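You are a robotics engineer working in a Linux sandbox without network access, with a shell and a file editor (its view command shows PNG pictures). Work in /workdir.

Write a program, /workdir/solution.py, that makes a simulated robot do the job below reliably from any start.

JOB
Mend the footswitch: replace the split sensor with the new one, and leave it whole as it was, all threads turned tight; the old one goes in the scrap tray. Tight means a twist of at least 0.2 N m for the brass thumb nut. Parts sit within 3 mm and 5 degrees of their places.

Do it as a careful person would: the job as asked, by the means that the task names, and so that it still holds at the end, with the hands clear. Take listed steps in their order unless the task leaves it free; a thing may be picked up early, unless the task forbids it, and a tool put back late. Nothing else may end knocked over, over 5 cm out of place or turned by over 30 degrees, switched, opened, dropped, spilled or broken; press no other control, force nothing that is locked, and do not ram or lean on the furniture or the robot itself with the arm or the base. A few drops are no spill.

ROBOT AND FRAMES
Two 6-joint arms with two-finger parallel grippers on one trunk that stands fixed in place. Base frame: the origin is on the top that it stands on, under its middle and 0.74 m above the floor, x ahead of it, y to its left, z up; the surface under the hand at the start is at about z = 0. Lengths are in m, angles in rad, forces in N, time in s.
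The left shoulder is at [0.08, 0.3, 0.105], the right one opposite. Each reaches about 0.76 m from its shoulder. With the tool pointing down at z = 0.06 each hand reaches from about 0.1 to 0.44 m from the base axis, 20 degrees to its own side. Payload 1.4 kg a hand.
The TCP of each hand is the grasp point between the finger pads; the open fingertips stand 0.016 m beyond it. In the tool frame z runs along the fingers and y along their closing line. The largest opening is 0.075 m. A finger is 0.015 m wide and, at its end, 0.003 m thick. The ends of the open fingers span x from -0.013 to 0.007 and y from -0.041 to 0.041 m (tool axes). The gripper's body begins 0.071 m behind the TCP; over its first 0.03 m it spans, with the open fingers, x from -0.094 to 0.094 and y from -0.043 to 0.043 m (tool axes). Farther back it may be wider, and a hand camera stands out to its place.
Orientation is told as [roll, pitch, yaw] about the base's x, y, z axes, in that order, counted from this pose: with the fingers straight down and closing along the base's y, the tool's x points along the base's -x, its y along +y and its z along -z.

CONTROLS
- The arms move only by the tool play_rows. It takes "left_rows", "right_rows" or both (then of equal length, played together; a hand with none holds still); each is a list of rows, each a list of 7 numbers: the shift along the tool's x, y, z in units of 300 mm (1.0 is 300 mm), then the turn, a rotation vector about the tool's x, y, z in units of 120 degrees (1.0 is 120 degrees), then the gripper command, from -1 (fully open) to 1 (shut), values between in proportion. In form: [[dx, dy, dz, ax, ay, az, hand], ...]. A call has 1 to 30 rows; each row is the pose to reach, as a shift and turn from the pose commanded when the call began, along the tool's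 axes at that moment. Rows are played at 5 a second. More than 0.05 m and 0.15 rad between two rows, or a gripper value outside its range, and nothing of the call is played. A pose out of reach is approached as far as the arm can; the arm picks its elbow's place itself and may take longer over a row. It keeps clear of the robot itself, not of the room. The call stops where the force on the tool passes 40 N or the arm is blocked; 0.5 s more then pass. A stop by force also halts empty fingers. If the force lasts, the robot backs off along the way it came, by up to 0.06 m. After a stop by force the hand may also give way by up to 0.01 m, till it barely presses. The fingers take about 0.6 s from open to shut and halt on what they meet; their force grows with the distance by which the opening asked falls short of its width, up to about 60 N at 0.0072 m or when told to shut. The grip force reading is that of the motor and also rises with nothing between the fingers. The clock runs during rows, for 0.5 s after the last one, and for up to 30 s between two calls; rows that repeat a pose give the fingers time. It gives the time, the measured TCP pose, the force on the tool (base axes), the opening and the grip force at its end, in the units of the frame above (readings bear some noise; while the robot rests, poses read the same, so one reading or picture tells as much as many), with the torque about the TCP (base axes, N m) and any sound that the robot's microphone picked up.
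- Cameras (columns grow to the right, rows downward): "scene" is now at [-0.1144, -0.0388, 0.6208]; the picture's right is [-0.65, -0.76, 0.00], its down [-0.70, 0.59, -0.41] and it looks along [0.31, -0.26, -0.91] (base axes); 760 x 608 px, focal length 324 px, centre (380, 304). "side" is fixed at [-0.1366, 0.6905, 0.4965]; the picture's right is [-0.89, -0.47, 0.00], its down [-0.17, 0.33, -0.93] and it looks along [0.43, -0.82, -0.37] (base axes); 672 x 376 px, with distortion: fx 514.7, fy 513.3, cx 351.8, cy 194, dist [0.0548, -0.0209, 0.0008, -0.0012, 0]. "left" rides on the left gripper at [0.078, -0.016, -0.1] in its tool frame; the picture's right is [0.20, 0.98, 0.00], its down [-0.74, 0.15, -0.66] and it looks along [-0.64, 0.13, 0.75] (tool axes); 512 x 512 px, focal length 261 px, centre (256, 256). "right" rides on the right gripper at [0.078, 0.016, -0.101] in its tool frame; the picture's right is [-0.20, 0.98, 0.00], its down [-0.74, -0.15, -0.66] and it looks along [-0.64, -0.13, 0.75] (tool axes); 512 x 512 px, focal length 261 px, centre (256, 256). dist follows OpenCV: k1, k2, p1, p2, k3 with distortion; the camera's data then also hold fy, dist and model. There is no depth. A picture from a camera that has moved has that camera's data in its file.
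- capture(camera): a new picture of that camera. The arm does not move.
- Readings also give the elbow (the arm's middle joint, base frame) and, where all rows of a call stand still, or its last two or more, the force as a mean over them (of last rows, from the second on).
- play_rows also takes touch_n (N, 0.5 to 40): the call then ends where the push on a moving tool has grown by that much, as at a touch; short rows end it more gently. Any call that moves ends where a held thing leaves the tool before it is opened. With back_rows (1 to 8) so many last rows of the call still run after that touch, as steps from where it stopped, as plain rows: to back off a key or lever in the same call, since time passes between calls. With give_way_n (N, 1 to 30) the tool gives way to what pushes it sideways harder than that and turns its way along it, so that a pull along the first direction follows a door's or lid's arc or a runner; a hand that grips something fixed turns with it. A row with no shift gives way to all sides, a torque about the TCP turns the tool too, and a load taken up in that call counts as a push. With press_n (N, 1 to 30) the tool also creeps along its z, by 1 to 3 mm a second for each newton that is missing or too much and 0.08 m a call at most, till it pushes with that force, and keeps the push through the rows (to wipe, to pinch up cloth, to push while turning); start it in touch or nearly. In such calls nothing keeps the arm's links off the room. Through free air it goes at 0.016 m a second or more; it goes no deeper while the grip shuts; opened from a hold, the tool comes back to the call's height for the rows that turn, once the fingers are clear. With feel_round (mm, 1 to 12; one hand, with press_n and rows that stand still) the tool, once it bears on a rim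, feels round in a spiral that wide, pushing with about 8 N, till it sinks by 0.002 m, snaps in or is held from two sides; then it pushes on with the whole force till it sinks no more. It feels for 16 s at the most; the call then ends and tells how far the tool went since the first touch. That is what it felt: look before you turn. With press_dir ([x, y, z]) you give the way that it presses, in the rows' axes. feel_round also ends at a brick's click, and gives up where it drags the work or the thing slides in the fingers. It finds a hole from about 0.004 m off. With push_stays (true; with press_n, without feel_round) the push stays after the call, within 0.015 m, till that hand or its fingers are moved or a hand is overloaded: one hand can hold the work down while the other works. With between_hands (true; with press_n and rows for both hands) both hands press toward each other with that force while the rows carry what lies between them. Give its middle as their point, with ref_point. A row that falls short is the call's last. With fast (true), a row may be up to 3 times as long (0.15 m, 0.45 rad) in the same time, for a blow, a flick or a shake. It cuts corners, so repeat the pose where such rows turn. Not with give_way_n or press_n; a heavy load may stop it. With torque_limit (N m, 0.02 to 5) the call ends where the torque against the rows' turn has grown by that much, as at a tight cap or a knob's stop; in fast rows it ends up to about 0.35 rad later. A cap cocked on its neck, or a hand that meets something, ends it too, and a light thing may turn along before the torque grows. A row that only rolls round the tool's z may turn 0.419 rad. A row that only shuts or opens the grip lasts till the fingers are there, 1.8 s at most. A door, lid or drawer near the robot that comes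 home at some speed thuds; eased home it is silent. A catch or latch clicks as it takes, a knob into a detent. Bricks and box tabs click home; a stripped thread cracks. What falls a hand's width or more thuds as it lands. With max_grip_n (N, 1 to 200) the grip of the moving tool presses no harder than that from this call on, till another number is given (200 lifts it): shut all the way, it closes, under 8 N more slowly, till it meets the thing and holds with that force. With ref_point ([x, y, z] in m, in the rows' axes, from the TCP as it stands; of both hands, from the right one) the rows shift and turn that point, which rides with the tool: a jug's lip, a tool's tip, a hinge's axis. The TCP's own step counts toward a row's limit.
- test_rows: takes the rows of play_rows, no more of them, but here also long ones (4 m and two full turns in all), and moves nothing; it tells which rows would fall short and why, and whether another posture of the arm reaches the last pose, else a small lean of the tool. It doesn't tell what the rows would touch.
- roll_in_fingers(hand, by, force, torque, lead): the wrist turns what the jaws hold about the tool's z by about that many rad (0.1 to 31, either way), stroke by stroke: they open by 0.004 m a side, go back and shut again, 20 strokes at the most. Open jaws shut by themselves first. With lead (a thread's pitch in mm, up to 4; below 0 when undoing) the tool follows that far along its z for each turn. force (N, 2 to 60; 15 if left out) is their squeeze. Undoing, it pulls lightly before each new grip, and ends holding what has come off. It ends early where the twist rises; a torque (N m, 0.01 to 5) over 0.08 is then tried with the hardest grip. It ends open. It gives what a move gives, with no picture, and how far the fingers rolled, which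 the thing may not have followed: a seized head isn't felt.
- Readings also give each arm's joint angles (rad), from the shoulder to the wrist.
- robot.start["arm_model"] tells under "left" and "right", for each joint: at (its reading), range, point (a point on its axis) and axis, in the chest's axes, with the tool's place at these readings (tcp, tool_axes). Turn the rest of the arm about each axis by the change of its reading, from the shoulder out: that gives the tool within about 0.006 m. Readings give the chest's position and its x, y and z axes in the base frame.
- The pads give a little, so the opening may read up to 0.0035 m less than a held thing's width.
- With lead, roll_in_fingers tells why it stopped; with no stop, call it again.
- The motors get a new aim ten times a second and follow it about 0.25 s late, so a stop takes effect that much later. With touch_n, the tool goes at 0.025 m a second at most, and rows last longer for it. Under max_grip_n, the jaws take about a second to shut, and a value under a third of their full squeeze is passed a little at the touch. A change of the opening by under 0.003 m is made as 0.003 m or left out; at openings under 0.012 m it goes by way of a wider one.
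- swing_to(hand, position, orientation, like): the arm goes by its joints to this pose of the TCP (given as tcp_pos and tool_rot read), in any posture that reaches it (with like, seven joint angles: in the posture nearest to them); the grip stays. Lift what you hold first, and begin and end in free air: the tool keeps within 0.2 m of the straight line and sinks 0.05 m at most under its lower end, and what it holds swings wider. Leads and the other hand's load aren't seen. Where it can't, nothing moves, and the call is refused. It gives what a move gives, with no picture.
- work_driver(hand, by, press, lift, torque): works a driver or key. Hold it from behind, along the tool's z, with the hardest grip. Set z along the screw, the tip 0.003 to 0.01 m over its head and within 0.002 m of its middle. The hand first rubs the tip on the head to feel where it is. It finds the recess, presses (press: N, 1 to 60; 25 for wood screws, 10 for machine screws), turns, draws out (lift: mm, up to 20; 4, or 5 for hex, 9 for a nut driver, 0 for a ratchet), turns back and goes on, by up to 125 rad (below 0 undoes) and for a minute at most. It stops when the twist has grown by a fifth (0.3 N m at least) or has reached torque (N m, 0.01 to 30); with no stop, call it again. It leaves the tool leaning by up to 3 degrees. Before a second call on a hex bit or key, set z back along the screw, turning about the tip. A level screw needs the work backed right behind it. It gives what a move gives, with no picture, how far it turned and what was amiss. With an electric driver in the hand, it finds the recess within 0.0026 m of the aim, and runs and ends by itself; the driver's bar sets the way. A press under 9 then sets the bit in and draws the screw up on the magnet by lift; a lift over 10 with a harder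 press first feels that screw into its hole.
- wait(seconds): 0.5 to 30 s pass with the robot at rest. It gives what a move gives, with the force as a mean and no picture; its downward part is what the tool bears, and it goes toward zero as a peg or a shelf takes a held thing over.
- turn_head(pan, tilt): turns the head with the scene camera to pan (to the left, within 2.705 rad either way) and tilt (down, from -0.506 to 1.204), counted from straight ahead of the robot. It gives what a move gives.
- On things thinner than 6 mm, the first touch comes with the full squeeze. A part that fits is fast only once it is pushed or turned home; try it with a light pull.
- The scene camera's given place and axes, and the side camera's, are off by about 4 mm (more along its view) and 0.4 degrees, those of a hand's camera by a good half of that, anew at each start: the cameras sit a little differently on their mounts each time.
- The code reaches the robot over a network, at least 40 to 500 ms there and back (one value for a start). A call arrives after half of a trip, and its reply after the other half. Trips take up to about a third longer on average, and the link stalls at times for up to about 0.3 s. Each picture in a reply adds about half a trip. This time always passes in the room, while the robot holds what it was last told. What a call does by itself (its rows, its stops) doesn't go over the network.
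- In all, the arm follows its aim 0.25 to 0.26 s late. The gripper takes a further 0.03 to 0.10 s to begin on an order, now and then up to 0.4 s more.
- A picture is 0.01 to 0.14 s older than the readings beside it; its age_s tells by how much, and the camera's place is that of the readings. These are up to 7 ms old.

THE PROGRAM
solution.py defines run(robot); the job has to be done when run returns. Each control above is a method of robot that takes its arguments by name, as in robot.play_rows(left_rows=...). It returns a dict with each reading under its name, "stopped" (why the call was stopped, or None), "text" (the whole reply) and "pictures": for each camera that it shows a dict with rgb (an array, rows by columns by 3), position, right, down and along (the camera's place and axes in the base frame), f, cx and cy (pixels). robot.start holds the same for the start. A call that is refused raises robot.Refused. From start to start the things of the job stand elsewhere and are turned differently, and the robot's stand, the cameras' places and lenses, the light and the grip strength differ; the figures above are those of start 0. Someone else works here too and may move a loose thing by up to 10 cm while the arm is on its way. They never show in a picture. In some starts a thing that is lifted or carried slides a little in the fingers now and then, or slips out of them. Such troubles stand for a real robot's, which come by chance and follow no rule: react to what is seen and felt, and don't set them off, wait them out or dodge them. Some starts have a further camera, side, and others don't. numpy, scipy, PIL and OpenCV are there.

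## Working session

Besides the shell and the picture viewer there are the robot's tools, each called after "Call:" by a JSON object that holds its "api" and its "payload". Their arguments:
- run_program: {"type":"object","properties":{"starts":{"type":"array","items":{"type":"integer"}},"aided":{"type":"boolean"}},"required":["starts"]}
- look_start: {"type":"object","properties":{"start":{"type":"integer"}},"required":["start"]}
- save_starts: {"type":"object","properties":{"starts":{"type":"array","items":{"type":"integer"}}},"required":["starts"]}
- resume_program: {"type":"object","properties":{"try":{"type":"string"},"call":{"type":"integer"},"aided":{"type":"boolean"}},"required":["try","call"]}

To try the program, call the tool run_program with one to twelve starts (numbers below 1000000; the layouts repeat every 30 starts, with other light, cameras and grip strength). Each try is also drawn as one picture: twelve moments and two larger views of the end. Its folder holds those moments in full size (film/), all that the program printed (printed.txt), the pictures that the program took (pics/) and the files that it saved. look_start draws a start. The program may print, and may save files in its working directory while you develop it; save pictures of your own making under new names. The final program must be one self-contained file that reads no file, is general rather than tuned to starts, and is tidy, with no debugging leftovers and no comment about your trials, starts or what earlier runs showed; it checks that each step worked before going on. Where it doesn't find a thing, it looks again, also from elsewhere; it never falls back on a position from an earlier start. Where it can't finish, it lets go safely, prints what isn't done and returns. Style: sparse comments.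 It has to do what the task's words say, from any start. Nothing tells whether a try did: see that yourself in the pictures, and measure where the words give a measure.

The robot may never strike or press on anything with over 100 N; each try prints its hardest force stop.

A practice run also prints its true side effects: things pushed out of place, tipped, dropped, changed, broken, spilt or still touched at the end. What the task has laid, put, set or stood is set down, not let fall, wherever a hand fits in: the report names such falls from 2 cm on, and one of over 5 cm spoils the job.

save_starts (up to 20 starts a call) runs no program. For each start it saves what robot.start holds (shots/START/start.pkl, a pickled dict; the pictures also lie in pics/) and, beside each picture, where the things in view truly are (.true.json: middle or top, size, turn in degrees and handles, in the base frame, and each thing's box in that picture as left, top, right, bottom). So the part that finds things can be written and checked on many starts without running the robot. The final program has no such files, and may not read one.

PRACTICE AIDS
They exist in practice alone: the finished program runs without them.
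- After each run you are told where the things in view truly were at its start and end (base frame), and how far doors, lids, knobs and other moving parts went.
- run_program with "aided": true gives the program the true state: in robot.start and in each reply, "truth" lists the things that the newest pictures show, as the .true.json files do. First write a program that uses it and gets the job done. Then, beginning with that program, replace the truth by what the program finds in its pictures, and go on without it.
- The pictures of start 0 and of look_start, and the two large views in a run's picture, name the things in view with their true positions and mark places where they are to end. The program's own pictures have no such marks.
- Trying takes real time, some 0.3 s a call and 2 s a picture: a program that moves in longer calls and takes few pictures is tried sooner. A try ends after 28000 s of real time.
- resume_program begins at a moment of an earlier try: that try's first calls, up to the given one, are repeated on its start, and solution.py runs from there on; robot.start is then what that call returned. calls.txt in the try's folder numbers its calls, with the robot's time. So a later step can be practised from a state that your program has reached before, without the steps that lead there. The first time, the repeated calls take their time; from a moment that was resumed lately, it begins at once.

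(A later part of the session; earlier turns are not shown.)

```bash
cd /workdir && cat src/e_job.py src/dev.py
```

```text
# ---------------------------------------------------------------- the job

class Job:
    def __init__(self, robot):
        self.robot, self.arms, self.at = robot, {}, {}
        self.arm = self.other = None
        self.head = robot.start["pictures"]["scene"]["position"]

    # ------------------------------------------------------------ finding things

    def overview(self, target):
        """A picture from the head, turned towards a point of the base frame."""
        towards = target - np.array(self.head)
        tilt = np.arctan2(-towards[2], norm(towards[:2]))
        self.robot.turn_head(pan=float(np.arctan2(towards[1], towards[0])), tilt=float(np.clip(tilt, 0, 1.2)))
        return Picture(self.robot.capture(camera="scene")["pictures"]["scene"])

    def survey(self):
        """Finds the footswitch and makes the nearer arm ready."""
        mount, share = spot(Picture(self.robot.start["pictures"]["scene"]), MOUNT, (0.25, 0, 0), 0.5)
        self.arms = {hand: Arm(self.robot, hand, np.eye(4)) for hand in ("left", "right")}
        for y in (-0.3, 0.3, 0):
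            if share > 0.35:
                break
            if y:
                arm = self.arms["left" if y > 0 else "right"]
                arm.move(arm.rest_pose(0.16))
            mount, share = max((mount, share), spot(self.overview(np.array([0.25, y, 0])), MOUNT, (0.25, y, 0), 0.4),
                               key=lambda found: found[1])
        if share < 0.2:
            raise Trouble("the footswitch is not to be seen")
        for arm in self.arms.values():
            arm.mount = mount
        self.arm, self.other = sorted(self.arms.values(), key=lambda arm: norm(arm.points[0, :2] - mount[:2, 3]))
        self.at = {BAR.name: shift(z=BAR_REST), OLD.name: shift(z=SEAT), NEW.name: None, TRAY.name: None,
                   **{nut.name: shift(0, y, NUT_REST) for nut, y in zip(NUTS, STUDS)}}
        self.use(self.arm)

    def use(self, arm):
        """Clears the way for an arm; before its first work it looks at its fingers and at the mount."""
        for idle in self.arms.values():
            if idle is not arm and idle.woken and apart(idle.where(), idle.rest_pose()) > 0.03:
                idle.travel(idle.rest_pose())
        if arm.woken:
            return
        arm.move(arm.rest_pose(), OPEN)
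        shoulder = apply(inv(arm.base()), arm.points[0])[:2]
        outward, distance = np.arctan2(-shoulder[1], -shoulder[0]), norm(shoulder)
        x, y = shoulder * (1 - min(distance, 0.33) / distance)
        sightings, calibrated = 0, False
        for turn, z in ((0, 0.125), (0.9, 0.1), (-0.9, 0.1), (0.4, 0.125), (-0.4, 0.11)):
            arm.move(downward(x, y, z, outward + turn))
            calibrated = calibrated or arm.calibrate_eye()
            sightings += arm.look(first=not sightings).mounted
            if calibrated and sightings >= (1 if arm is self.arm else 3):
                break
        if not sightings:
            raise Trouble("the %s hand does not see the footswitch" % arm.hand)
        arm.woken = True

    def floor(self, x, y):
        if abs(x) < 0.055 and abs(y) < 0.13:
            return PLATE_TOP
        tray = self.at[TRAY.name]
        inside = tray is not None and (abs(apply(inv(tray), (x, y, 0))[:2]) < TRAY.size[:2]).all()
        return TRAY_FLOOR if inside else 0.0

    def spot(self, picture, part, around, radius):
        """A part's rough pose, turned as near as can be to around; look-alikes are left out."""
        hidden, view = picture.hidden.copy(), inv(picture.pose)
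        if part is NEW:
            picture.cover(view, LABEL, 3)
        if part in NUTS or part is TRAY:
            for nut in NUTS:
                if nut is not part and apart(self.at[nut.name], around) > 0.02:
                    picture.cover(view @ self.at[nut.name], nut.corners * 0.9, 1)
        T, share = spot(picture, part, around[:3, 3], radius)
        picture.hidden = hidden
        if share < (0.28 if part in (OLD, TRAY) else 0.45):
            return None
        return level(*T[:3, 3], heading(around) + (0 if part.round else wrap(heading(T) - heading(around), np.pi)))

    def locate(self, arm, part, guess, radius=0.11):
        """A part's pose as the hand's camera sees it near guess, or None."""
        picture = arm.look()
        T = self.spot(picture, part, guess, min(radius, 0.025))
        if T is None or apart(T, guess) > 0.02:
            T = self.spot(picture, part, guess, radius)
        if T is None:
            return None
        spin = 0 if part.round else 0.05
        free, share = refine(picture, T, (0.006, 0.006, 0.012, 0.08, 0.08 if part.round else 0.02, spin), part.stages(12, 8, 5, 3, 2, 2))
        if share < 0.3:
            return None
        levels = [self.floor(*free[:2, 3])] + [SEAT, BAR_REST, NUT_REST] * (self.floor(*free[:2, 3]) == PLATE_TOP)
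        z = min(levels, key=lambda z: abs(z - free[2, 3]))
        if not picture.mounted and part is NEW and lean(free) < 0.12:
            flat = arm.learn(picture, part.stages(12, 8, 5, 3, 2, 2), flattened(T, z), (0.01, 0.01, 0, 0, 0, 0.05))
            return free if flat is None else flat
        if abs(z - free[2, 3]) < 0.004 and lean(free) < 0.1:
            flat, flat_share = refine(picture, flattened(free, z), (0.004, 0.004, 0, 0, 0, spin), part.stages(6, 3, 2, 2))
            if flat_share > 0.6 * share:
                return flat
        return free

    def search(self, part, near):
        """Yields likely places of a part, as seen from the head and then by the hand from further places."""
        arm = self.arm
        around = level(near[0, 3], near[1, 3], 0, heading(near))
        for dx, dy in ((None, None), (0, 0), (0, 0.15), (0, -0.15), (0.06, 0.3), (0.06, -0.3), (-0.06, 0.07), (0.08, -0.07)):
            pictures = []
            if dx is not None:
                view = self.view_pose(arm, np.clip(near[0, 3] + dx, -0.06, 0.04), near[1, 3] + dy)
                if view is None:
                    continue
                self.use(arm)
                arm.travel(view, None if arm.load else OPEN)
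                pictures.append(arm.look())
            pictures.append(self.overview(apply(arm.base(), around[:3, 3])))
            pictures[-1].pose = inv(arm.base()) @ pictures[-1].pose
            for picture in pictures:
                T = self.spot(picture, part, around, 0.36)
                if T is not None:
                    yield raised(T, self.floor(*T[:2, 3]))

    def view_pose(self, arm, x, y):
        out = np.array([x, y]) - apply(inv(arm.base()), arm.points[0])[:2]
        T = downward(x, y, 0.115, np.arctan2(out[1], out[0]))
        return T if norm(out) > 0.13 and arm.reaches(T) else None

    # ------------------------------------------------------------ taking and placing

    def clearance(self, tool, part):
        solids = [(shift(*middle), size) for middle, size in SOLIDS]
        solids += [(self.at[p.name], p.size) for p in (*NUTS, BAR) if p is not part]
        gaps = []
        for T, size in solids:
            points = apply(inv(T) @ tool, finger_points(part.width + 0.012))
            gaps.append(np.c_[abs(points[:, :2]) - size[:2], points[:, 2] - size[2] + 0.003].max(1).min())
        return min(gaps)

    def facing(self, arm, part, T):
        """Of the like poses of a part, the one in which the arm holds it best, or None."""
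        best, least = None, np.inf
        for turn in np.arange(0, 6.28, np.pi / 12 if part.round else np.pi):
            like = T @ level(0, 0, 0, turn)
            tool = like @ part.hold
            if arm.reaches(tool):
                cost = abs(arm.joints_for(tool)[5]) + 0.5 * (turn > 0 and not part.round)
                if part.round:
                    cost -= 1000 * min(self.clearance(tool, part), 0.004)
                if cost < least:
                    best, least = like, cost
        return best

    def approach(self, arm, part, T):
        """Brings the open fingers round a part, by looks on the way down; None if it is not there."""
        opening = CLEAR if part.round else part.width + 0.024
        above = 0.06
        for _ in range(8):
            tool = shift(z=above) @ T @ part.hold
            if above > 0.04:
                tool = raised(tool, min(max(tool[2, 3], 0.085), 0.1))
                if arm.joints_for(tool) is None:
                    tool = raised(tool, 0.08)
            arm.travel(tool, opening)
            seen = self.locate(arm, part, T)
            if seen is None:
                return None
            self.at[part.name] = seen
            astray = abs(apply(inv(T) @ seen, part.ends)[:, :2] - part.ends[:, :2]).max()
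            T = seen
            if astray > 0.02 or not arm.reaches(T @ part.hold):
                T, above = self.facing(arm, part, T), 0.06
                if T is None:
                    raise Mishap("the %s is out of reach" % part.name)
            elif above > 0.04:
                above = part.size[2] + 0.022 - part.hold[2, 3]
            elif astray < 0.004:
                arm.move(T @ part.hold, pace=0.008)
                return T
        return None

    def pick(self, part, arms):
        """Finds a part and takes it with the first of these arms that reaches it."""
        last = self.at[part.name]
        near = shift(0, 0.25 * np.sign(self.arm.points[0, 1] * 0 + 1), 0) if last is None else last
        places = self.search(part, near)
        for T in places if last is None else itertools.chain([last], places):
            for arm in arms:
                facing = self.facing(arm, part, T)
                if facing is not None:
                    self.use(arm)
                    facing = self.approach(arm, part, facing)
                    if facing is not None:
                        arm.grip(part.squeeze)
                        arm.take(part, facing)
                        return arm
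                    break
        raise Trouble("the %s is not to be found within reach" % part.name)

    def lift(self, arm):
        """Lifts what the hand holds straight up."""
        T = arm.where() @ arm.held
        goal = raised(flattened(T, 0), max(CARRY, T[2, 3] + 0.006))
        arm.move(shift(z=goal[2, 3] - T[2, 3]) @ arm.where(), pace=0.006)
        return arm.see_load(arm.look())

    def put_down(self, arm, goal):
        """Carries the load over goal, lowers it till it bears, and lets go."""
        part = arm.load
        goal = self.facing(arm, part, goal)
        if goal is None:
            raise Trouble("the %s cannot be put there" % part.name)
        arm.travel(raised(goal, CARRY) @ inv(arm.held))
        arm.see_load(arm.look())
        self.lower(arm, goal)

    def lower(self, arm, goal):
        part = arm.load
        for above in (0.008, 0.002, -0.003, -0.007, -0.011, -0.015, -0.019):
            tool = shift(z=above) @ goal @ inv(arm.held)
            arm.move(tool, pace=0.012)
            if arm.where()[2, 3] - tool[2, 3] > 0.002 and above < 0.005:
                break
        self.at[part.name] = flattened(arm.let_go(), goal[2, 3])
        self.back_off(arm)

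    def back_off(self, arm, height=0.08):
        now = arm.where()
        if now[2, 3] < height - 0.003:
            arm.move(raised(now, height), pace=0.012)

    def press(self, arm, goal, depth):
        """Lowers the load to depth under goal; where it catches, rubs it round. Tells if it got to goal."""
        tool = shift(z=-depth) @ goal @ inv(arm.held)
        arm.move(tool, pace=0.004)
        for radius in (0.002, 0.0035, None):
            T = arm.see_load(arm.look())
            if apply(T, arm.load.ends)[:, 2].mean() < goal[2, 3] + 0.002 or not radius:
                return radius is not None
            ring = [shift(radius * np.cos(a), radius * np.sin(a)) @ tool for a in np.arange(12) * np.pi / 5] + [tool]
            arm.play(arm.against_friction([arm.joints_for(T, margin=0) for T in ring]))

    def insert(self, arm, goal, entry):
        """Lines the load up over goal, just above the height at which it may catch, and lowers it home."""
        part = arm.load
        goal = self.facing(arm, part, goal)
        hover = raised(goal, entry + 0.003)
        for _ in range(3):
            arm.travel(raised(hover, max(hover[2, 3], CARRY)) @ inv(arm.held))
            arm.see_load(arm.look())
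            for _ in range(5):
                arm.move(hover @ inv(arm.held), pace=0.01)
                T = arm.see_load(arm.look())
                miss = norm((apply(T, part.ends) - apply(hover, part.ends))[:, :2], axis=1).max()
                note("  miss", round(miss * 1000, 2), T)  # dev
                if miss < 0.0007:
                    break
            halfway = raised(goal, max(goal[2, 3], entry - 0.005))
            if self.press(arm, halfway, 0.001) and (halfway[2, 3] == goal[2, 3] or self.press(arm, goal, 0.002)):
                break
        else:
            raise Mishap("the %s does not go home" % part.name)
        self.at[part.name] = arm.let_go()

    def recover(self):
        """After a mishap: sets down what is still held and lifts the hands."""
        for arm in self.arms.values():
            if arm.load and arm.grips():
                self.lift(arm)
                self.put_down(arm, self.aside(arm.load))
            elif arm.load:
                T = arm.let_go()
                self.at[self.name_of] = flattened(T, self.floor(*T[:2, 3]))

    # ------------------------------------------------------------ the steps

    def aside(self, part):
        if part in NUTS:
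            return shift(0.037, 1.14 * STUDS[NUTS.index(part)], PLATE_TOP)
        return shift(0.08, 0.04, 0)

    def nut_height(self, nut, y, z):
        """The height of a nut on its stud."""
        T, share = refine(self.arm.look(), shift(0, y, z), (0.0004, 0.0004, 0.003, 0, 0, 0), nut.stages(7, 4, 2, 2))
        return T[2, 3] if share > 0.35 else None

    def undo(self, nut, y):
        arm, z, grasp = self.arm, NUT_REST, nut.hold[2, 3]
        low, high = arm.yaw_range(0, y, 0.055)
        rise = PITCH * (high - low) / (2 * np.pi)
        arm.travel(downward(0, y, 0.08, low), CLEAR)
        arm.look()
        arm.move(downward(0, y, z + grasp, low), pace=0.01)
        arm.look()
        for count in range(24):
            if z > NUT_FREE - 0.0002:
                arm.stroke(y, z + grasp, z + grasp + 0.0005, low, 0, nut.squeeze, back=False)
                arm.take(nut, shift(0, y, z))
                self.lift(arm)
                self.put_down(arm, self.aside(nut))
                return
            arm.stroke(y, z + grasp, z + rise + grasp, low, high, 0.021 if z < NUT_REST + 0.0004 else nut.squeeze)
            z += rise
            if count in (1, 5):
                z = self.nut_height(nut, y, z) or z

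    def move_aside(self, part):
        arm = self.pick(part, [self.arm])
        self.lift(arm)
        self.put_down(arm, self.aside(part))

    def scrap(self):
        tray = self.at[TRAY.name] = next(self.search(TRAY, shift(0, -0.2, 0)))
        arms = [arm for arm in (self.arm, self.other) if self.facing(arm, OLD, raised(tray, TRAY_FLOOR)) is not None]
        arm = self.pick(OLD, arms)
        self.lift(arm)
        goal = self.facing(arm, OLD, tray)
        arm.travel(raised(goal, CARRY) @ inv(arm.held))
        picture = arm.look()
        arm.see_load(picture)
        picture.cover(inv(arm.eye) @ arm.held, OLD.corners)
        tray = self.spot(picture, TRAY, goal, 0.11)
        self.at[TRAY.name] = tray
        self.put_down(arm, raised(tray, TRAY_FLOOR))
        self.locate(arm, OLD, self.at[OLD.name])

    def fit_part(self, part, goal, entry):
        arm = self.pick(part, [self.arm])
        self.lift(arm)
        self.insert(arm, goal, entry)
        self.back_off(arm, 0.07)
        self.locate(arm, part, self.at[part.name])

    def tighten(self, nut, y):
        arm, grasp = self.arm, nut.hold[2, 3] - 0.0005
        z = self.nut_height(nut, y, NUT_FREE)
        low, high = arm.yaw_range(0, y, 0.055)
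        drop = PITCH * (high - low) / (2 * np.pi)
        arm.travel(downward(0, y, 0.08, high), CLEAR)
        arm.look()
        arm.move(downward(0, y, z + grasp, high), pace=0.01)
        done = 0
        for count in range(16):
            z1 = max(z - drop, NUT_REST)
            if z1 > NUT_REST + 0.0005:
                arm.stroke(y, z + grasp, z1 + grasp, high, low, nut.squeeze)
            else:
                arm.stroke(y, z + grasp, z1 + grasp, high, low, nut.squeeze, back=False)
                done += abs(arm.reply[arm.hand + "_ft_torque"][2]) > 0.2
                arm.grip(CLEAR)
                arm.play(arm.against_friction(arm.arc(0, y, z1 + grasp, z1 + grasp, low, high)), fast=True)
            z = self.nut_height(nut, y, z1) or z1
            if done == 2:
                break
        self.back_off(arm)


def run(robot):
    steps = [("survey", Job.survey, ()), ("undo0", Job.undo, (NUTS[0], STUDS[0])), ("undo1", Job.undo, (NUTS[1], STUDS[1])),
             ("baroff", Job.move_aside, (BAR,)), ("scrap", Job.scrap, ()), ("new", Job.fit_part, (NEW, shift(z=SEAT), CRADLE_TOP)),
             ("baron", Job.fit_part, (BAR, shift(z=BAR_REST), STUD_TOP))]
    for k, (nut, y) in enumerate(zip(NUTS, STUDS)):
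        steps += [("nuton%d" % k, Job.fit_part, (nut, shift(0, y, NUT_FREE), STUD_TOP)), ("tight%d" % k, Job.tighten, (nut, y))]
    names = [s[0] for s in steps]
    if RESUME:
        job = restore(Job, robot, '/workdir/runs/%s/cp_%s.pkl' % RESUME)
        steps = steps[names.index(RESUME[1]) + 1:]
    else:
        job = Job(Counting(robot))
    for name, step, args in steps:
        try:
            step(job, *args)
        except Exception:
            import traceback; print(traceback.format_exc()); builtins.print(traceback.format_exc()[-600:]); return
        checkpoint(job, name)
        if name == STOP: return

import pickle, os
np.set_printoptions(precision=2, suppress=True, linewidth=200)
KEPT = []
import builtins
_log = open('log.txt', 'w')
def print(*a):
    builtins.print(*a, file=_log, flush=True)
def fmt(T):
    e = Rotation.from_matrix(T[:3, :3] @ (DOWN if T[2, 2] < 0 else np.eye(3))).as_euler('xyz')
    return '[%.1f %.1f %.1f|%.1f %.1f %.1f]' % (*(T[:3, 3] * 1000), *np.degrees(e))
def note(kind, *a):
    if kind == 'play':
        s = a[0]; r = s.reply
        print('  %.0fs play' % r['time'], s.hand[0], a[1], a[2] or '', fmt(s.where()), 'aim-q', ((s.aim - s.q) * 1000).round(), 'w%.1f' % (s.width * 1000), 'F', r[s.hand + '_wrist_force'], 'M', r[s.hand + '_ft_torque'][2], 'G', r[s.hand + '_gripper_force'], r['stopped'] or '', extra(r))
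    elif kind == 'sight':
        s = a[0]; print('  sight', fmt(s.where(errors=s.errors + a[1])), 'was', fmt(s.where()), a[2:])
    else:
        print(kind, *[fmt(x) if isinstance(x, np.ndarray) and x.shape == (4, 4) else x * 1000 if isinstance(x, np.ndarray) else x for x in a])
def extra(r):
    return [l for l in r['text'].split('\n') if not l.startswith(('time', 'left_', 'right_', 'chest', 'head pan', 'left joints allow', 'right joints allow'))] or ''
def keep(arm, picture):
    n = len(KEPT); KEPT.append(n)
    os.makedirs('k', exist_ok=True)
    pickle.dump(dict(rgb=picture.rgb.astype(np.uint8), pose=picture.pose, eye=arm.eye, q=arm.q, width=arm.width, errors=arm.errors.copy(), hand=arm.hand, time=arm.reply['time'], mounted=picture.mounted, hidden=picture.hidden, f=picture.f, held=arm.held, load=arm.load and arm.load.name), open('k%03d.pkl' % n, 'wb'))
    print('  pic', n)
def truth(robot, reply, name):
    return [t for t in reply['truth'] if t['name'] == name]

class Counting:
    def __init__(self, robot, n=0):
        self._r, self.n = robot, n
    def __getattr__(self, name):
        a = getattr(self._r, name)
        if not callable(a) or name == 'Refused':
            return a
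        def f(**k):
            self.n += 1
            r = a(**k)
            if 'truth' in r: self.last_truth = r['truth']
            return r
        return f
import time as _time
_T0 = _time.time()
def checkpoint(job, name):
    d = {k: v for k, v in job.__dict__.items() if k not in ('robot', 'arms', 'arm', 'other')}
    arms = {h: {k: v for k, v in a.__dict__.items() if k != 'robot'} for h, a in job.arms.items()}
    for a in arms.values(): a['load'] = a['load'] and a['load'].name
    for a in arms.values(): a['reply'] = {k: v for k, v in a['reply'].items() if k != 'pictures'}
    pickle.dump((d, arms, job.arm.hand, job.robot.n), open('cp_%s.pkl' % name, 'wb'))
    print('=== checkpoint', name, 'call', job.robot.n, 'sim', max(a['reply']['time'] for a in arms.values()), 'real %.0f' % (_time.time() - _T0))
def restore(cls, robot, path):
    d, arms, hand, n = pickle.load(open(path, 'rb'))
    job = cls.__new__(cls); job.__dict__.update(d); job.robot = Counting(robot, n); job.arms = {}
    for h, a in arms.items():
        job.arms[h] = Arm.__new__(Arm); job.arms[h].__dict__.update(a); job.arms[h].robot = job.robot
        job.arms[h].load = {p.name: p for p in (*NUTS, BAR, NEW, OLD)}.get(a['load'])
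    job.arm = job.arms[hand]
    job.other = job.arms.get('left' if hand == 'right' else 'right')
    return job
```

```bash
cd /workdir && ls runs runs/013_start0 | head -80; tail -120 runs/013_start0/log.txt | cut -c1-260
```

```text
runs:
002_start1
004_start11
005_start11
006_start0
006_start15
007_start0
008_start0
008_start11
009_start0
010_start0
011_start0
012_start0
013_start0

runs/013_start0:
calls.txt
cp_baron.pkl
cp_new.pkl
cp_nuton0.pkl
cp_nuton1.pkl
cp_scrap.pkl
cp_tight0.pkl
film
film.png
k
k000.pkl
k001.pkl
k002.pkl
k003.pkl
k004.pkl
k005.pkl
k006.pkl
k007.pkl
k008.pkl
k009.pkl
k010.pkl
k011.pkl
k012.pkl
k013.pkl
k014.pkl
k015.pkl
k016.pkl
k017.pkl
k018.pkl
k019.pkl
k020.pkl
k021.pkl
k022.pkl
k023.pkl
k024.pkl
k025.pkl
k026.pkl
k027.pkl
k028.pkl
k029.pkl
k030.pkl
k031.pkl
k032.pkl
k033.pkl
k034.pkl
k035.pkl
k036.pkl
k037.pkl
k038.pkl
k039.pkl
k040.pkl
k041.pkl
k042.pkl
k043.pkl
k044.pkl
k045.pkl
k046.pkl
k047.pkl
k048.pkl
k049.pkl
k050.pkl
k051.pkl
k052.pkl
k053.pkl
  refine [0.7 -94.8 47.3|0.2 0.0 0.2] 14 39
  refine [0.6 -95.0 46.8|1.8 -0.0 0.2] 20 40
  held [0.3 1.1 -0.2|-1.6 0.0 0.0] 0.5
  356s play r 1  [0.7 -93.6 63.4|-0.3 -1.8 -89.9] aim-q [-5. -8.  5. -4.  0. -4.] w25.7 F [1.6, -1.7, 0.0] M 0.05 G 16.9  
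  sight [0.0 -93.9 63.4|-0.4 -1.8 -90.1] was [0.7 -93.6 63.4|-0.3 -1.8 -89.9] (173, 183)
  pic 57
  refine [-0.4 -95.6 45.1|-0.1 0.4 -0.1] 20 41
  held [0.3 1.1 -0.2|-1.6 0.0 0.0] 0.49
  miss 1.5 [-0.4 -95.6 45.1|-0.1 0.4 -0.1]
  357s play r 1  [-0.2 -94.1 63.5|-0.3 -1.6 -89.9] aim-q [-11.  -0. -10.  -0.  -8. -10.] w25.7 F [-0.6, -0.1, -1.5] M -0.02 G 17.2  
  sight [0.0 -94.1 63.4|-0.3 -1.7 -90.0] was [-0.2 -94.1 63.5|-0.3 -1.6 -89.9] (174, 182)
  pic 58
  refine [-0.3 -95.8 45.2|-0.0 0.2 -0.1] 20 41
  held [0.3 1.1 -0.2|-1.6 0.0 0.0] 0.49
  miss 1.29 [-0.3 -95.8 45.2|-0.0 0.2 -0.1]
  358s play r 1  [-0.2 -94.1 63.6|-0.4 -1.7 -90.2] aim-q [-12.  -1.  -9.  -3.  -9. -15.] w25.7 F [0.7, 1.6, -1.3] M -0.01 G 17.9  
  sight [-0.1 -94.1 63.6|-0.3 -1.7 -90.1] was [-0.2 -94.1 63.6|-0.4 -1.7 -90.2] (173, 181)
  pic 59
  refine [-0.5 -95.7 45.4|-0.0 0.3 -0.1] 20 41
  held [0.3 1.1 -0.2|-1.6 0.0 0.0] 0.49
  miss 1.41 [-0.5 -95.7 45.4|-0.0 0.3 -0.1]
  359s play r 1  [-0.1 -94.7 63.6|-0.1 -1.6 -90.1] aim-q [ -8.   1. -10.  -3.  -6.  -9.] w25.7 F [-0.9, -0.1, -1.0] M 0.0 G 18.2  
  sight [0.1 -94.2 63.7|-0.1 -1.6 -90.0] was [-0.1 -94.7 63.6|-0.1 -1.6 -90.1] (175, 182)
  pic 60
  refine [-0.2 -95.8 45.5|0.1 0.1 -0.0] 20 41
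  held [0.3 1.1 -0.2|-1.6 0.0 0.0] 0.49
  miss 1.2 [-0.2 -95.8 45.5|0.1 0.1 -0.0]
  360s play r 1  [0.0 -94.6 63.7|-0.1 -1.7 -90.0] aim-q [ -9.   1. -10.   1.  -2.  -9.] w25.7 F [-1.3, 1.3, -1.0] M -0.02 G 17.6  
  sight [-0.1 -94.8 63.7|-0.2 -1.7 -90.0] was [0.0 -94.6 63.7|-0.1 -1.7 -90.0] (176, 179)
  pic 61
  refine [-0.5 -96.5 45.5|-0.1 0.1 -0.0] 21 40
  held [0.3 1.1 -0.2|-1.6 0.0 0.0] 0.53
  miss 0.71 [-0.5 -96.5 45.5|-0.1 0.1 -0.0]
  362s play r 3  [0.9 -95.0 56.0|0.0 -2.2 -90.0] aim-q [ -3.  12.   5.  -2. -13.  -3.] w25.5 F [-0.5, -0.7, 0.7] M 0.04 G 16.9  
  sight [0.3 -95.7 56.0|-0.1 -2.2 -90.2] was [0.9 -95.0 56.0|0.0 -2.2 -90.0] (173, 179)
  pic 62
  refine [0.0 -97.9 37.8|-0.6 0.1 -0.2] 35 40
  held [0.2 1.5 -0.2|-1.6 0.0 0.0] 0.88
  363s play r 1  [0.1 -94.7 54.8|-0.4 -1.9 -90.1] aim-q [ -5.   6.   5.  -2. -11.  -4.] w39.6 F [0.0, -0.8, 0.0] M 0.02 G 0.1  
  364s play r 2  [0.2 -93.3 69.6|-0.3 -2.1 -90.1] aim-q [ -0.  -2. -12.   7.   4.  -0.] w39.6 F [0.0, -0.1, -1.5] M 0.02 G 0.0  
  sight [0.7 -93.0 69.6|-0.2 -2.0 -90.1] was [0.2 -93.3 69.6|-0.3 -2.1 -90.1] (183, 202)
  pic 63
  spot right nut [0.0 -99.9 37.8|0.0 0.0 0.0] 0.5
  refine [0.2 -99.1 35.3|0.8 -1.5 -0.2] 51 56
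  refine [-0.5 -101.9 32.0|-0.0 0.0 -0.2] 38 56
=== checkpoint nuton1 call 230 sim 363.6 real 700
  sight [0.8 -93.0 69.6|-0.2 -2.0 -90.1] was [0.7 -93.0 69.6|-0.2 -2.0 -90.1] (181, 202)
  pic 64
  refine [0.1 -97.1 37.9|0.0 0.0 0.0] 36 56
  365s play r 1  [-0.0 -92.0 76.8|-0.3 -2.0 -90.1] aim-q [ -2.  -5. -14.   7.  -1.  -2.] w39.6 F [-0.6, -0.2, -0.8] M -0.01 G 0.0  
  371s play r 28  [-0.6 -96.2 80.5|0.0 -0.0 99.4] aim-q [ -9.  -5.   8.   1.   5. -14.] w39.6 F [1.7, 0.2, 1.4] M -0.02 G 0.2  
  sight [0.3 -97.7 81.2|0.1 0.4 99.6] was [-0.6 -96.2 80.5|0.0 -0.0 99.4] (194, 244)
  pic 65
  372s play r 3  [0.2 -95.1 54.9|-0.0 -0.2 99.9] aim-q [-1.  6.  4. -2. -1.  3.] w39.6 F [1.3, -1.5, 1.5] M 0.03 G 0.1  
  379s play r 27 {'fast': True} [-0.6 -96.5 54.8|-0.0 0.4 99.7] aim-q [-13.  -2.   1.   8.  -1. -11.] w38.3 F [-0.4, -0.3, 0.0] M -0.01 G 0.1  
  sight [-0.7 -96.6 55.1|0.1 0.4 99.6] was [-0.6 -96.5 54.8|-0.0 0.4 99.7] (145, 161)
  pic 66
  refine [0.3 -97.0 37.5|-0.0 0.0 0.0] 38 56
  385s play r 27 {'fast': True} [-0.1 -95.2 54.4|-0.1 -0.3 99.5] aim-q [-10.  -6.   6.   4.   1. -12.] w38.3 F [-0.3, 1.1, 0.4] M -0.01 G 0.0  
  sight [0.1 -94.8 54.3|-0.0 -0.4 99.7] was [-0.1 -95.2 54.4|-0.1 -0.3 99.5] (148, 163)
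  pic 67
  refine [0.3 -96.9 36.9|-0.0 0.0 0.0] 43 56
  392s play r 27 {'fast': True} [-0.9 -96.6 54.3|0.0 0.2 99.7] aim-q [-10.  -2.   3.   4.   1. -10.] w37.4 F [0.8, 1.0, -0.7] M -0.03 G 0.0  
  sight [-0.8 -96.7 54.4|0.1 0.3 99.7] was [-0.9 -96.6 54.3|0.0 0.2 99.7] (146, 158)
  pic 68
  refine [0.3 -97.0 36.0|-0.0 0.0 0.0] 39 53
  398s play r 27 {'fast': True} [-0.0 -94.3 53.0|-0.1 -0.2 99.6] aim-q [-16.  -4.   4.   5.  -2. -18.] w37.8 F [1.6, 0.8, 0.9] M -0.03 G 0.0  
  sight [-0.0 -94.5 52.9|-0.1 -0.2 99.5] was [-0.0 -94.3 53.0|-0.1 -0.2 99.6] (145, 154)
  pic 69
  refine [0.4 -97.0 35.4|-0.0 0.0 0.0] 39 56
  405s play r 27 {'fast': True} [-1.0 -96.5 52.7|0.1 0.3 99.6] aim-q [-12.  -3.   3.   4.  -1. -13.] w38.1 F [-0.1, 1.0, -0.2] M -0.03 G 0.0  
  sight [-1.1 -96.5 52.8|0.2 0.3 99.7] was [-1.0 -96.5 52.7|0.1 0.3 99.6] (150, 160)
  pic 70
  refine [0.3 -96.9 34.6|-0.0 0.0 0.0] 37 53
  412s play r 27 {'fast': True} [-0.3 -95.7 51.7|-0.1 -0.2 99.7] aim-q [-9. -4.  5.  4. -1. -8.] w38.1 F [0.9, 0.2, -0.3] M -0.03 G 0.0  
  sight [0.2 -95.5 51.5|-0.2 -0.2 99.7] was [-0.3 -95.7 51.7|-0.1 -0.2 99.7] (149, 155)
  pic 71
  refine [0.3 -96.9 34.0|-0.0 0.0 0.0] 40 56
  418s play r 27 {'fast': True} [0.3 -96.9 51.3|-0.1 0.4 99.7] aim-q [-11.  -4.   3.   9.  -1. -11.] w37.6 F [1.5, -0.2, 0.5] M 0.03 G 0.0  
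  sight [-0.1 -97.1 51.4|-0.0 0.4 99.6] was [0.3 -96.9 51.3|-0.1 0.4 99.7] (137, 144)
  pic 72
  refine [0.3 -97.0 33.4|-0.0 0.0 0.0] 37 56
  425s play r 27 {'fast': True} [0.4 -95.5 50.3|-0.2 -0.1 99.6] aim-q [-11.  -6.   5.   7.  -2. -12.] w38.3 F [1.0, 0.3, 0.3] M -0.06 G 0.0  
  sight [0.7 -95.2 50.4|-0.2 -0.2 99.6] was [0.4 -95.5 50.3|-0.2 -0.1 99.6] (136, 147)
  pic 73
  refine [0.4 -97.0 32.6|-0.0 0.0 0.0] 43 56
  429s play r 13 {'fast': True} [-1.0 -98.4 49.6|0.7 -0.7 -145.2] aim-q [  3.  -5.   6.   9. -11.  29.] w25.3 F [0.7, 0.0, 1.4] M 0.18 G 20.9  
  430s play r 1  [-0.6 -97.8 49.7|0.4 -0.6 -146.2] aim-q [ 1. -5.  6.  6. -7. 10.] w38.3 F [0.2, -1.0, 0.7] M 0.03 G 0.0  
  433s play r 12 {'fast': True} [-0.9 -94.7 50.0|-0.3 -0.2 99.7] aim-q [-11.   3.   0.   5.   1. -11.] w38.3 F [1.5, 0.7, 0.0] M -0.04 G 0.1  
  sight [-0.9 -94.8 49.9|-0.3 -0.2 99.7] was [-0.9 -94.7 50.0|-0.3 -0.2 99.7] (143, 155)
  pic 74
  refine [0.3 -97.0 32.1|-0.0 0.0 0.0] 42 56
  436s play r 13 {'fast': True} [-0.7 -97.4 50.0|0.5 -0.6 -146.2] aim-q [-1. -2.  5.  6. -8.  9.] w25.3 F [-0.7, -1.5, 2.4] M 0.16 G 19.9  
  437s play r 1  [-0.6 -97.4 50.4|0.6 -0.4 -146.3] aim-q [ 0.  2.  4.  7. -6.  8.] w38.3 F [0.1, -1.3, 0.0] M 0.03 G 0.0  
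  440s play r 12 {'fast': True} [-0.1 -94.5 49.6|-0.1 -0.3 99.8] aim-q [-14.  -5.   5.   3.   0. -12.] w38.3 F [0.8, -0.1, 0.6] M -0.04 G 0.0  
  sight [0.0 -94.6 49.5|-0.0 -0.3 99.8] was [-0.1 -94.5 49.6|-0.1 -0.3 99.8] (144, 151)
  pic 75
  refine [0.4 -97.0 32.3|-0.0 0.0 0.0] 39 56
  443s play r 13 {'fast': True} [13.9 -93.1 49.6|-0.1 -3.4 22.3] aim-q [-316. -221.  196.   78.   40. 2633.] w22.4 F [0.9, -0.4, 0.7] M 0.0 G 0.1 stopped in row 6 (right hand): the held thing left the tool; the commanded pose is now the measured one ['stopped 
  444s play r 0 restart [13.7 -92.7 49.5|-0.0 -3.3 22.2] aim-q [-1. -2.  1. -2.  0. -2.] w22.4 F [-0.3, -0.1, -0.2] M 0.0 G 0.1  
  444s play r 1  [13.7 -92.6 49.5|-0.0 -3.3 22.2] aim-q [-1. -2.  1. -2.  0. -2.] w38.5 F [0.1, 0.0, -0.8] M -0.01 G 0.1  
Traceback (most recent call last):
  File "solution.py", line 1091, in run
    step(job, *args)
    ~~~~^^^^^^^^^^^^
  File "solution.py", line 1070, in tighten
    arm.play(arm.against_friction(arm.arc(0, y, z1 + grasp, z1 + grasp, low, high)), fast=True)
    ~~~~~~~~^^^^^^^^^^^^^^^^^^^^^^^^^^^^^^^^^^^^^^^^^^^^^^^^^^^^^^^^^^^^^^^^^^^^^^^^^^^^^^^^^^^
  File "solution.py", line 450, in play
    reply = self.read(self.robot.play_rows(**{self.hand + "_rows": rows}, **options))
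                      ~~~~~~~~~~~~~~~~~~~~^^^^^^^^^^^^^^^^^^^^^^^^^^^^^^^^^^^^^^^^^^
  File "solution.py", line 693, in f
    r = a(**k)
Refused: row 1 steps farther than a row can; nothing moved
```

```bash
cd /workdir && cat runs/013_start0/printed.txt | tail -30; ls runs/013_start0/film; cat dev/off.py; cat kv.py; nproc; free -g
```

```text
~^^^^^^^^^^^^^^^^^^^^^^^^^^^^^^^^^^^^^^^^^^^^^^^^^^^^^^^^^^^^^^^^^^^^^^^^^^^^^^^^^^^
  File "solution.py", line 450, in play
    reply = self.read(self.robot.play_rows(**{self.hand + "_rows": rows}, **options))
                      ~~~~~~~~~~~~~~~~~~~~^^^^^^^^^^^^^^^^^^^^^^^^^^^^^^^^^^^^^^^^^^
  File "solution.py", line 693, in f
    r = a(**k)
           ~~~~~~~~~~~~^^
Refused: row 1 steps farther than a row can; nothing moved

00_0s.png
01_25s.png
02_51s.png
03_75s.png
04_101s.png
05_127s.png
06_166s.png
07_190s.png
08_228s.png
09_285s.png
10_371s.png
11_445s.png
import sys,pickle,json,time,numpy as np,cv2
for f in ('a_geo','b_edges','c_parts','d_arm'): exec(open(f'src/{f}.py').read())
np.set_printoptions(precision=2,suppress=True,linewidth=200)
def fmt(T):
    if T is None: return 'None'
    e = Rotation.from_matrix(T[:3, :3] @ (DOWN if T[2, 2] < 0 else np.eye(3))).as_euler('xyz')
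    return '[%.1f %.1f %.1f|%.1f %.1f %.1f]' % (*(T[:3, 3] * 1000), *np.degrees(e))
QUIET=False
def note(kind,*a):
    if not QUIET: print(kind,*[fmt(x) if isinstance(x,np.ndarray) and x.shape==(4,4) else x for x in a])
def load(run,n):
    k=pickle.load(open(f'runs/{run}/k{n:03d}.pkl','rb')); P=k['pose']
    p=Picture(dict(f=k.get('f',261.1),cx=k['rgb'].shape[1]/2,cy=k['rgb'].shape[0]/2,right=P[:3,0],down=P[:3,1],along=P[:3,2],position=P[:3,3],rgb=k['rgb']))
    if 'hidden' in k: p.hidden=k['hidden'].copy()
    else:
        c=inv(k['eye']); p.cover(c,HAND_BODY)
        for side in (1,-1):
            corners=finger_outline(k['width'],side); p.cover(c,corners[:5]); root=corners[5]+[0,0.02*side,-0.03]
            p.cover(c,[corners[0],corners[4],corners[5],root,root-[0,0.035*side,0]])
    p.tool=P@inv(k['eye']); p.k=k
    return p
def draw(p,T,edges,box=None,size=600,reach=2):
    V=inv(p.pose)@T
    pts=np.concatenate([p.project(V,e.points) for e in edges]); pts=pts[p.shows(pts)] if p.shows(pts).any() else pts
    if box is None:
        c=(pts.min(0)+pts.max(0))/2; h=(pts.max(0)-pts.min(0)).max()/2+12; box=(c[0]-h,c[1]-h,2*h)
    S=size/box[2]
    im=cv2.warpAffine(np.ascontiguousarray(p.rgb[...,::-1]).astype(np.uint8),np.array([[S,0,-box[0]*S],[0,S,-box[1]*S]]),(size,size),flags=cv2.INTER_CUBIC)
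    for e in edges:
        P,u,n,_=p.find_edges(V,e,reach); m=p.project(V,P)
        for a,b,nn in zip(m,u,n):
            ok=abs((a-b)@nn)<0.7
            cv2.circle(im,tuple(((a-box[:2])*S).astype(int)),2,(0,255,0) if ok else (255,0,255),-1)
            if not ok: cv2.line(im,tuple(((a-box[:2])*S).astype(int)),tuple(((b-box[:2])*S).astype(int)),(255,0,255),1)
    return im
def sheet(ims,cols=3):
    ims=list(ims)
    while len(ims)%cols: ims.append(ims[0]*0)
    cv2.imwrite('pics/a.png',np.vstack([np.hstack(ims[i:i+cols]) for i in range(0,len(ims),cols)]))
import sys,pickle,cv2,numpy as np
# usage: kv.py run x0 y0 x1 y1 scale cols n1 n2 ...
run=sys.argv[1]; x0,y0,x1,y1=map(int,sys.argv[2:6]); sc=float(sys.argv[6]); cols=int(sys.argv[7]); ims=[]
for n in sys.argv[8:]:
    r,n=(n.split(':') if ':' in n else (run,n))
    k=pickle.load(open(f'runs/{r}/k{int(n):03d}.pkl','rb'))
    im=cv2.resize(np.ascontiguousarray(k['rgb'][y0:y1,x0:x1,::-1]),None,fx=sc,fy=sc,interpolation=cv2.INTER_CUBIC if sc>1 else cv2.INTER_AREA)
    cv2.putText(im,n,(5,20),0,.7,(0,255,0),2); ims.append(im)
while len(ims)%cols: ims.append(ims[0]*0)
cv2.imwrite('pics/a.png',np.vstack([np.hstack(ims[i:i+cols]) for i in range(0,len(ims),cols)]))
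2
               total        used        free      shared  buff/cache   available
Mem:               3           0           3           0           0           3
Swap:              0           0           0
```

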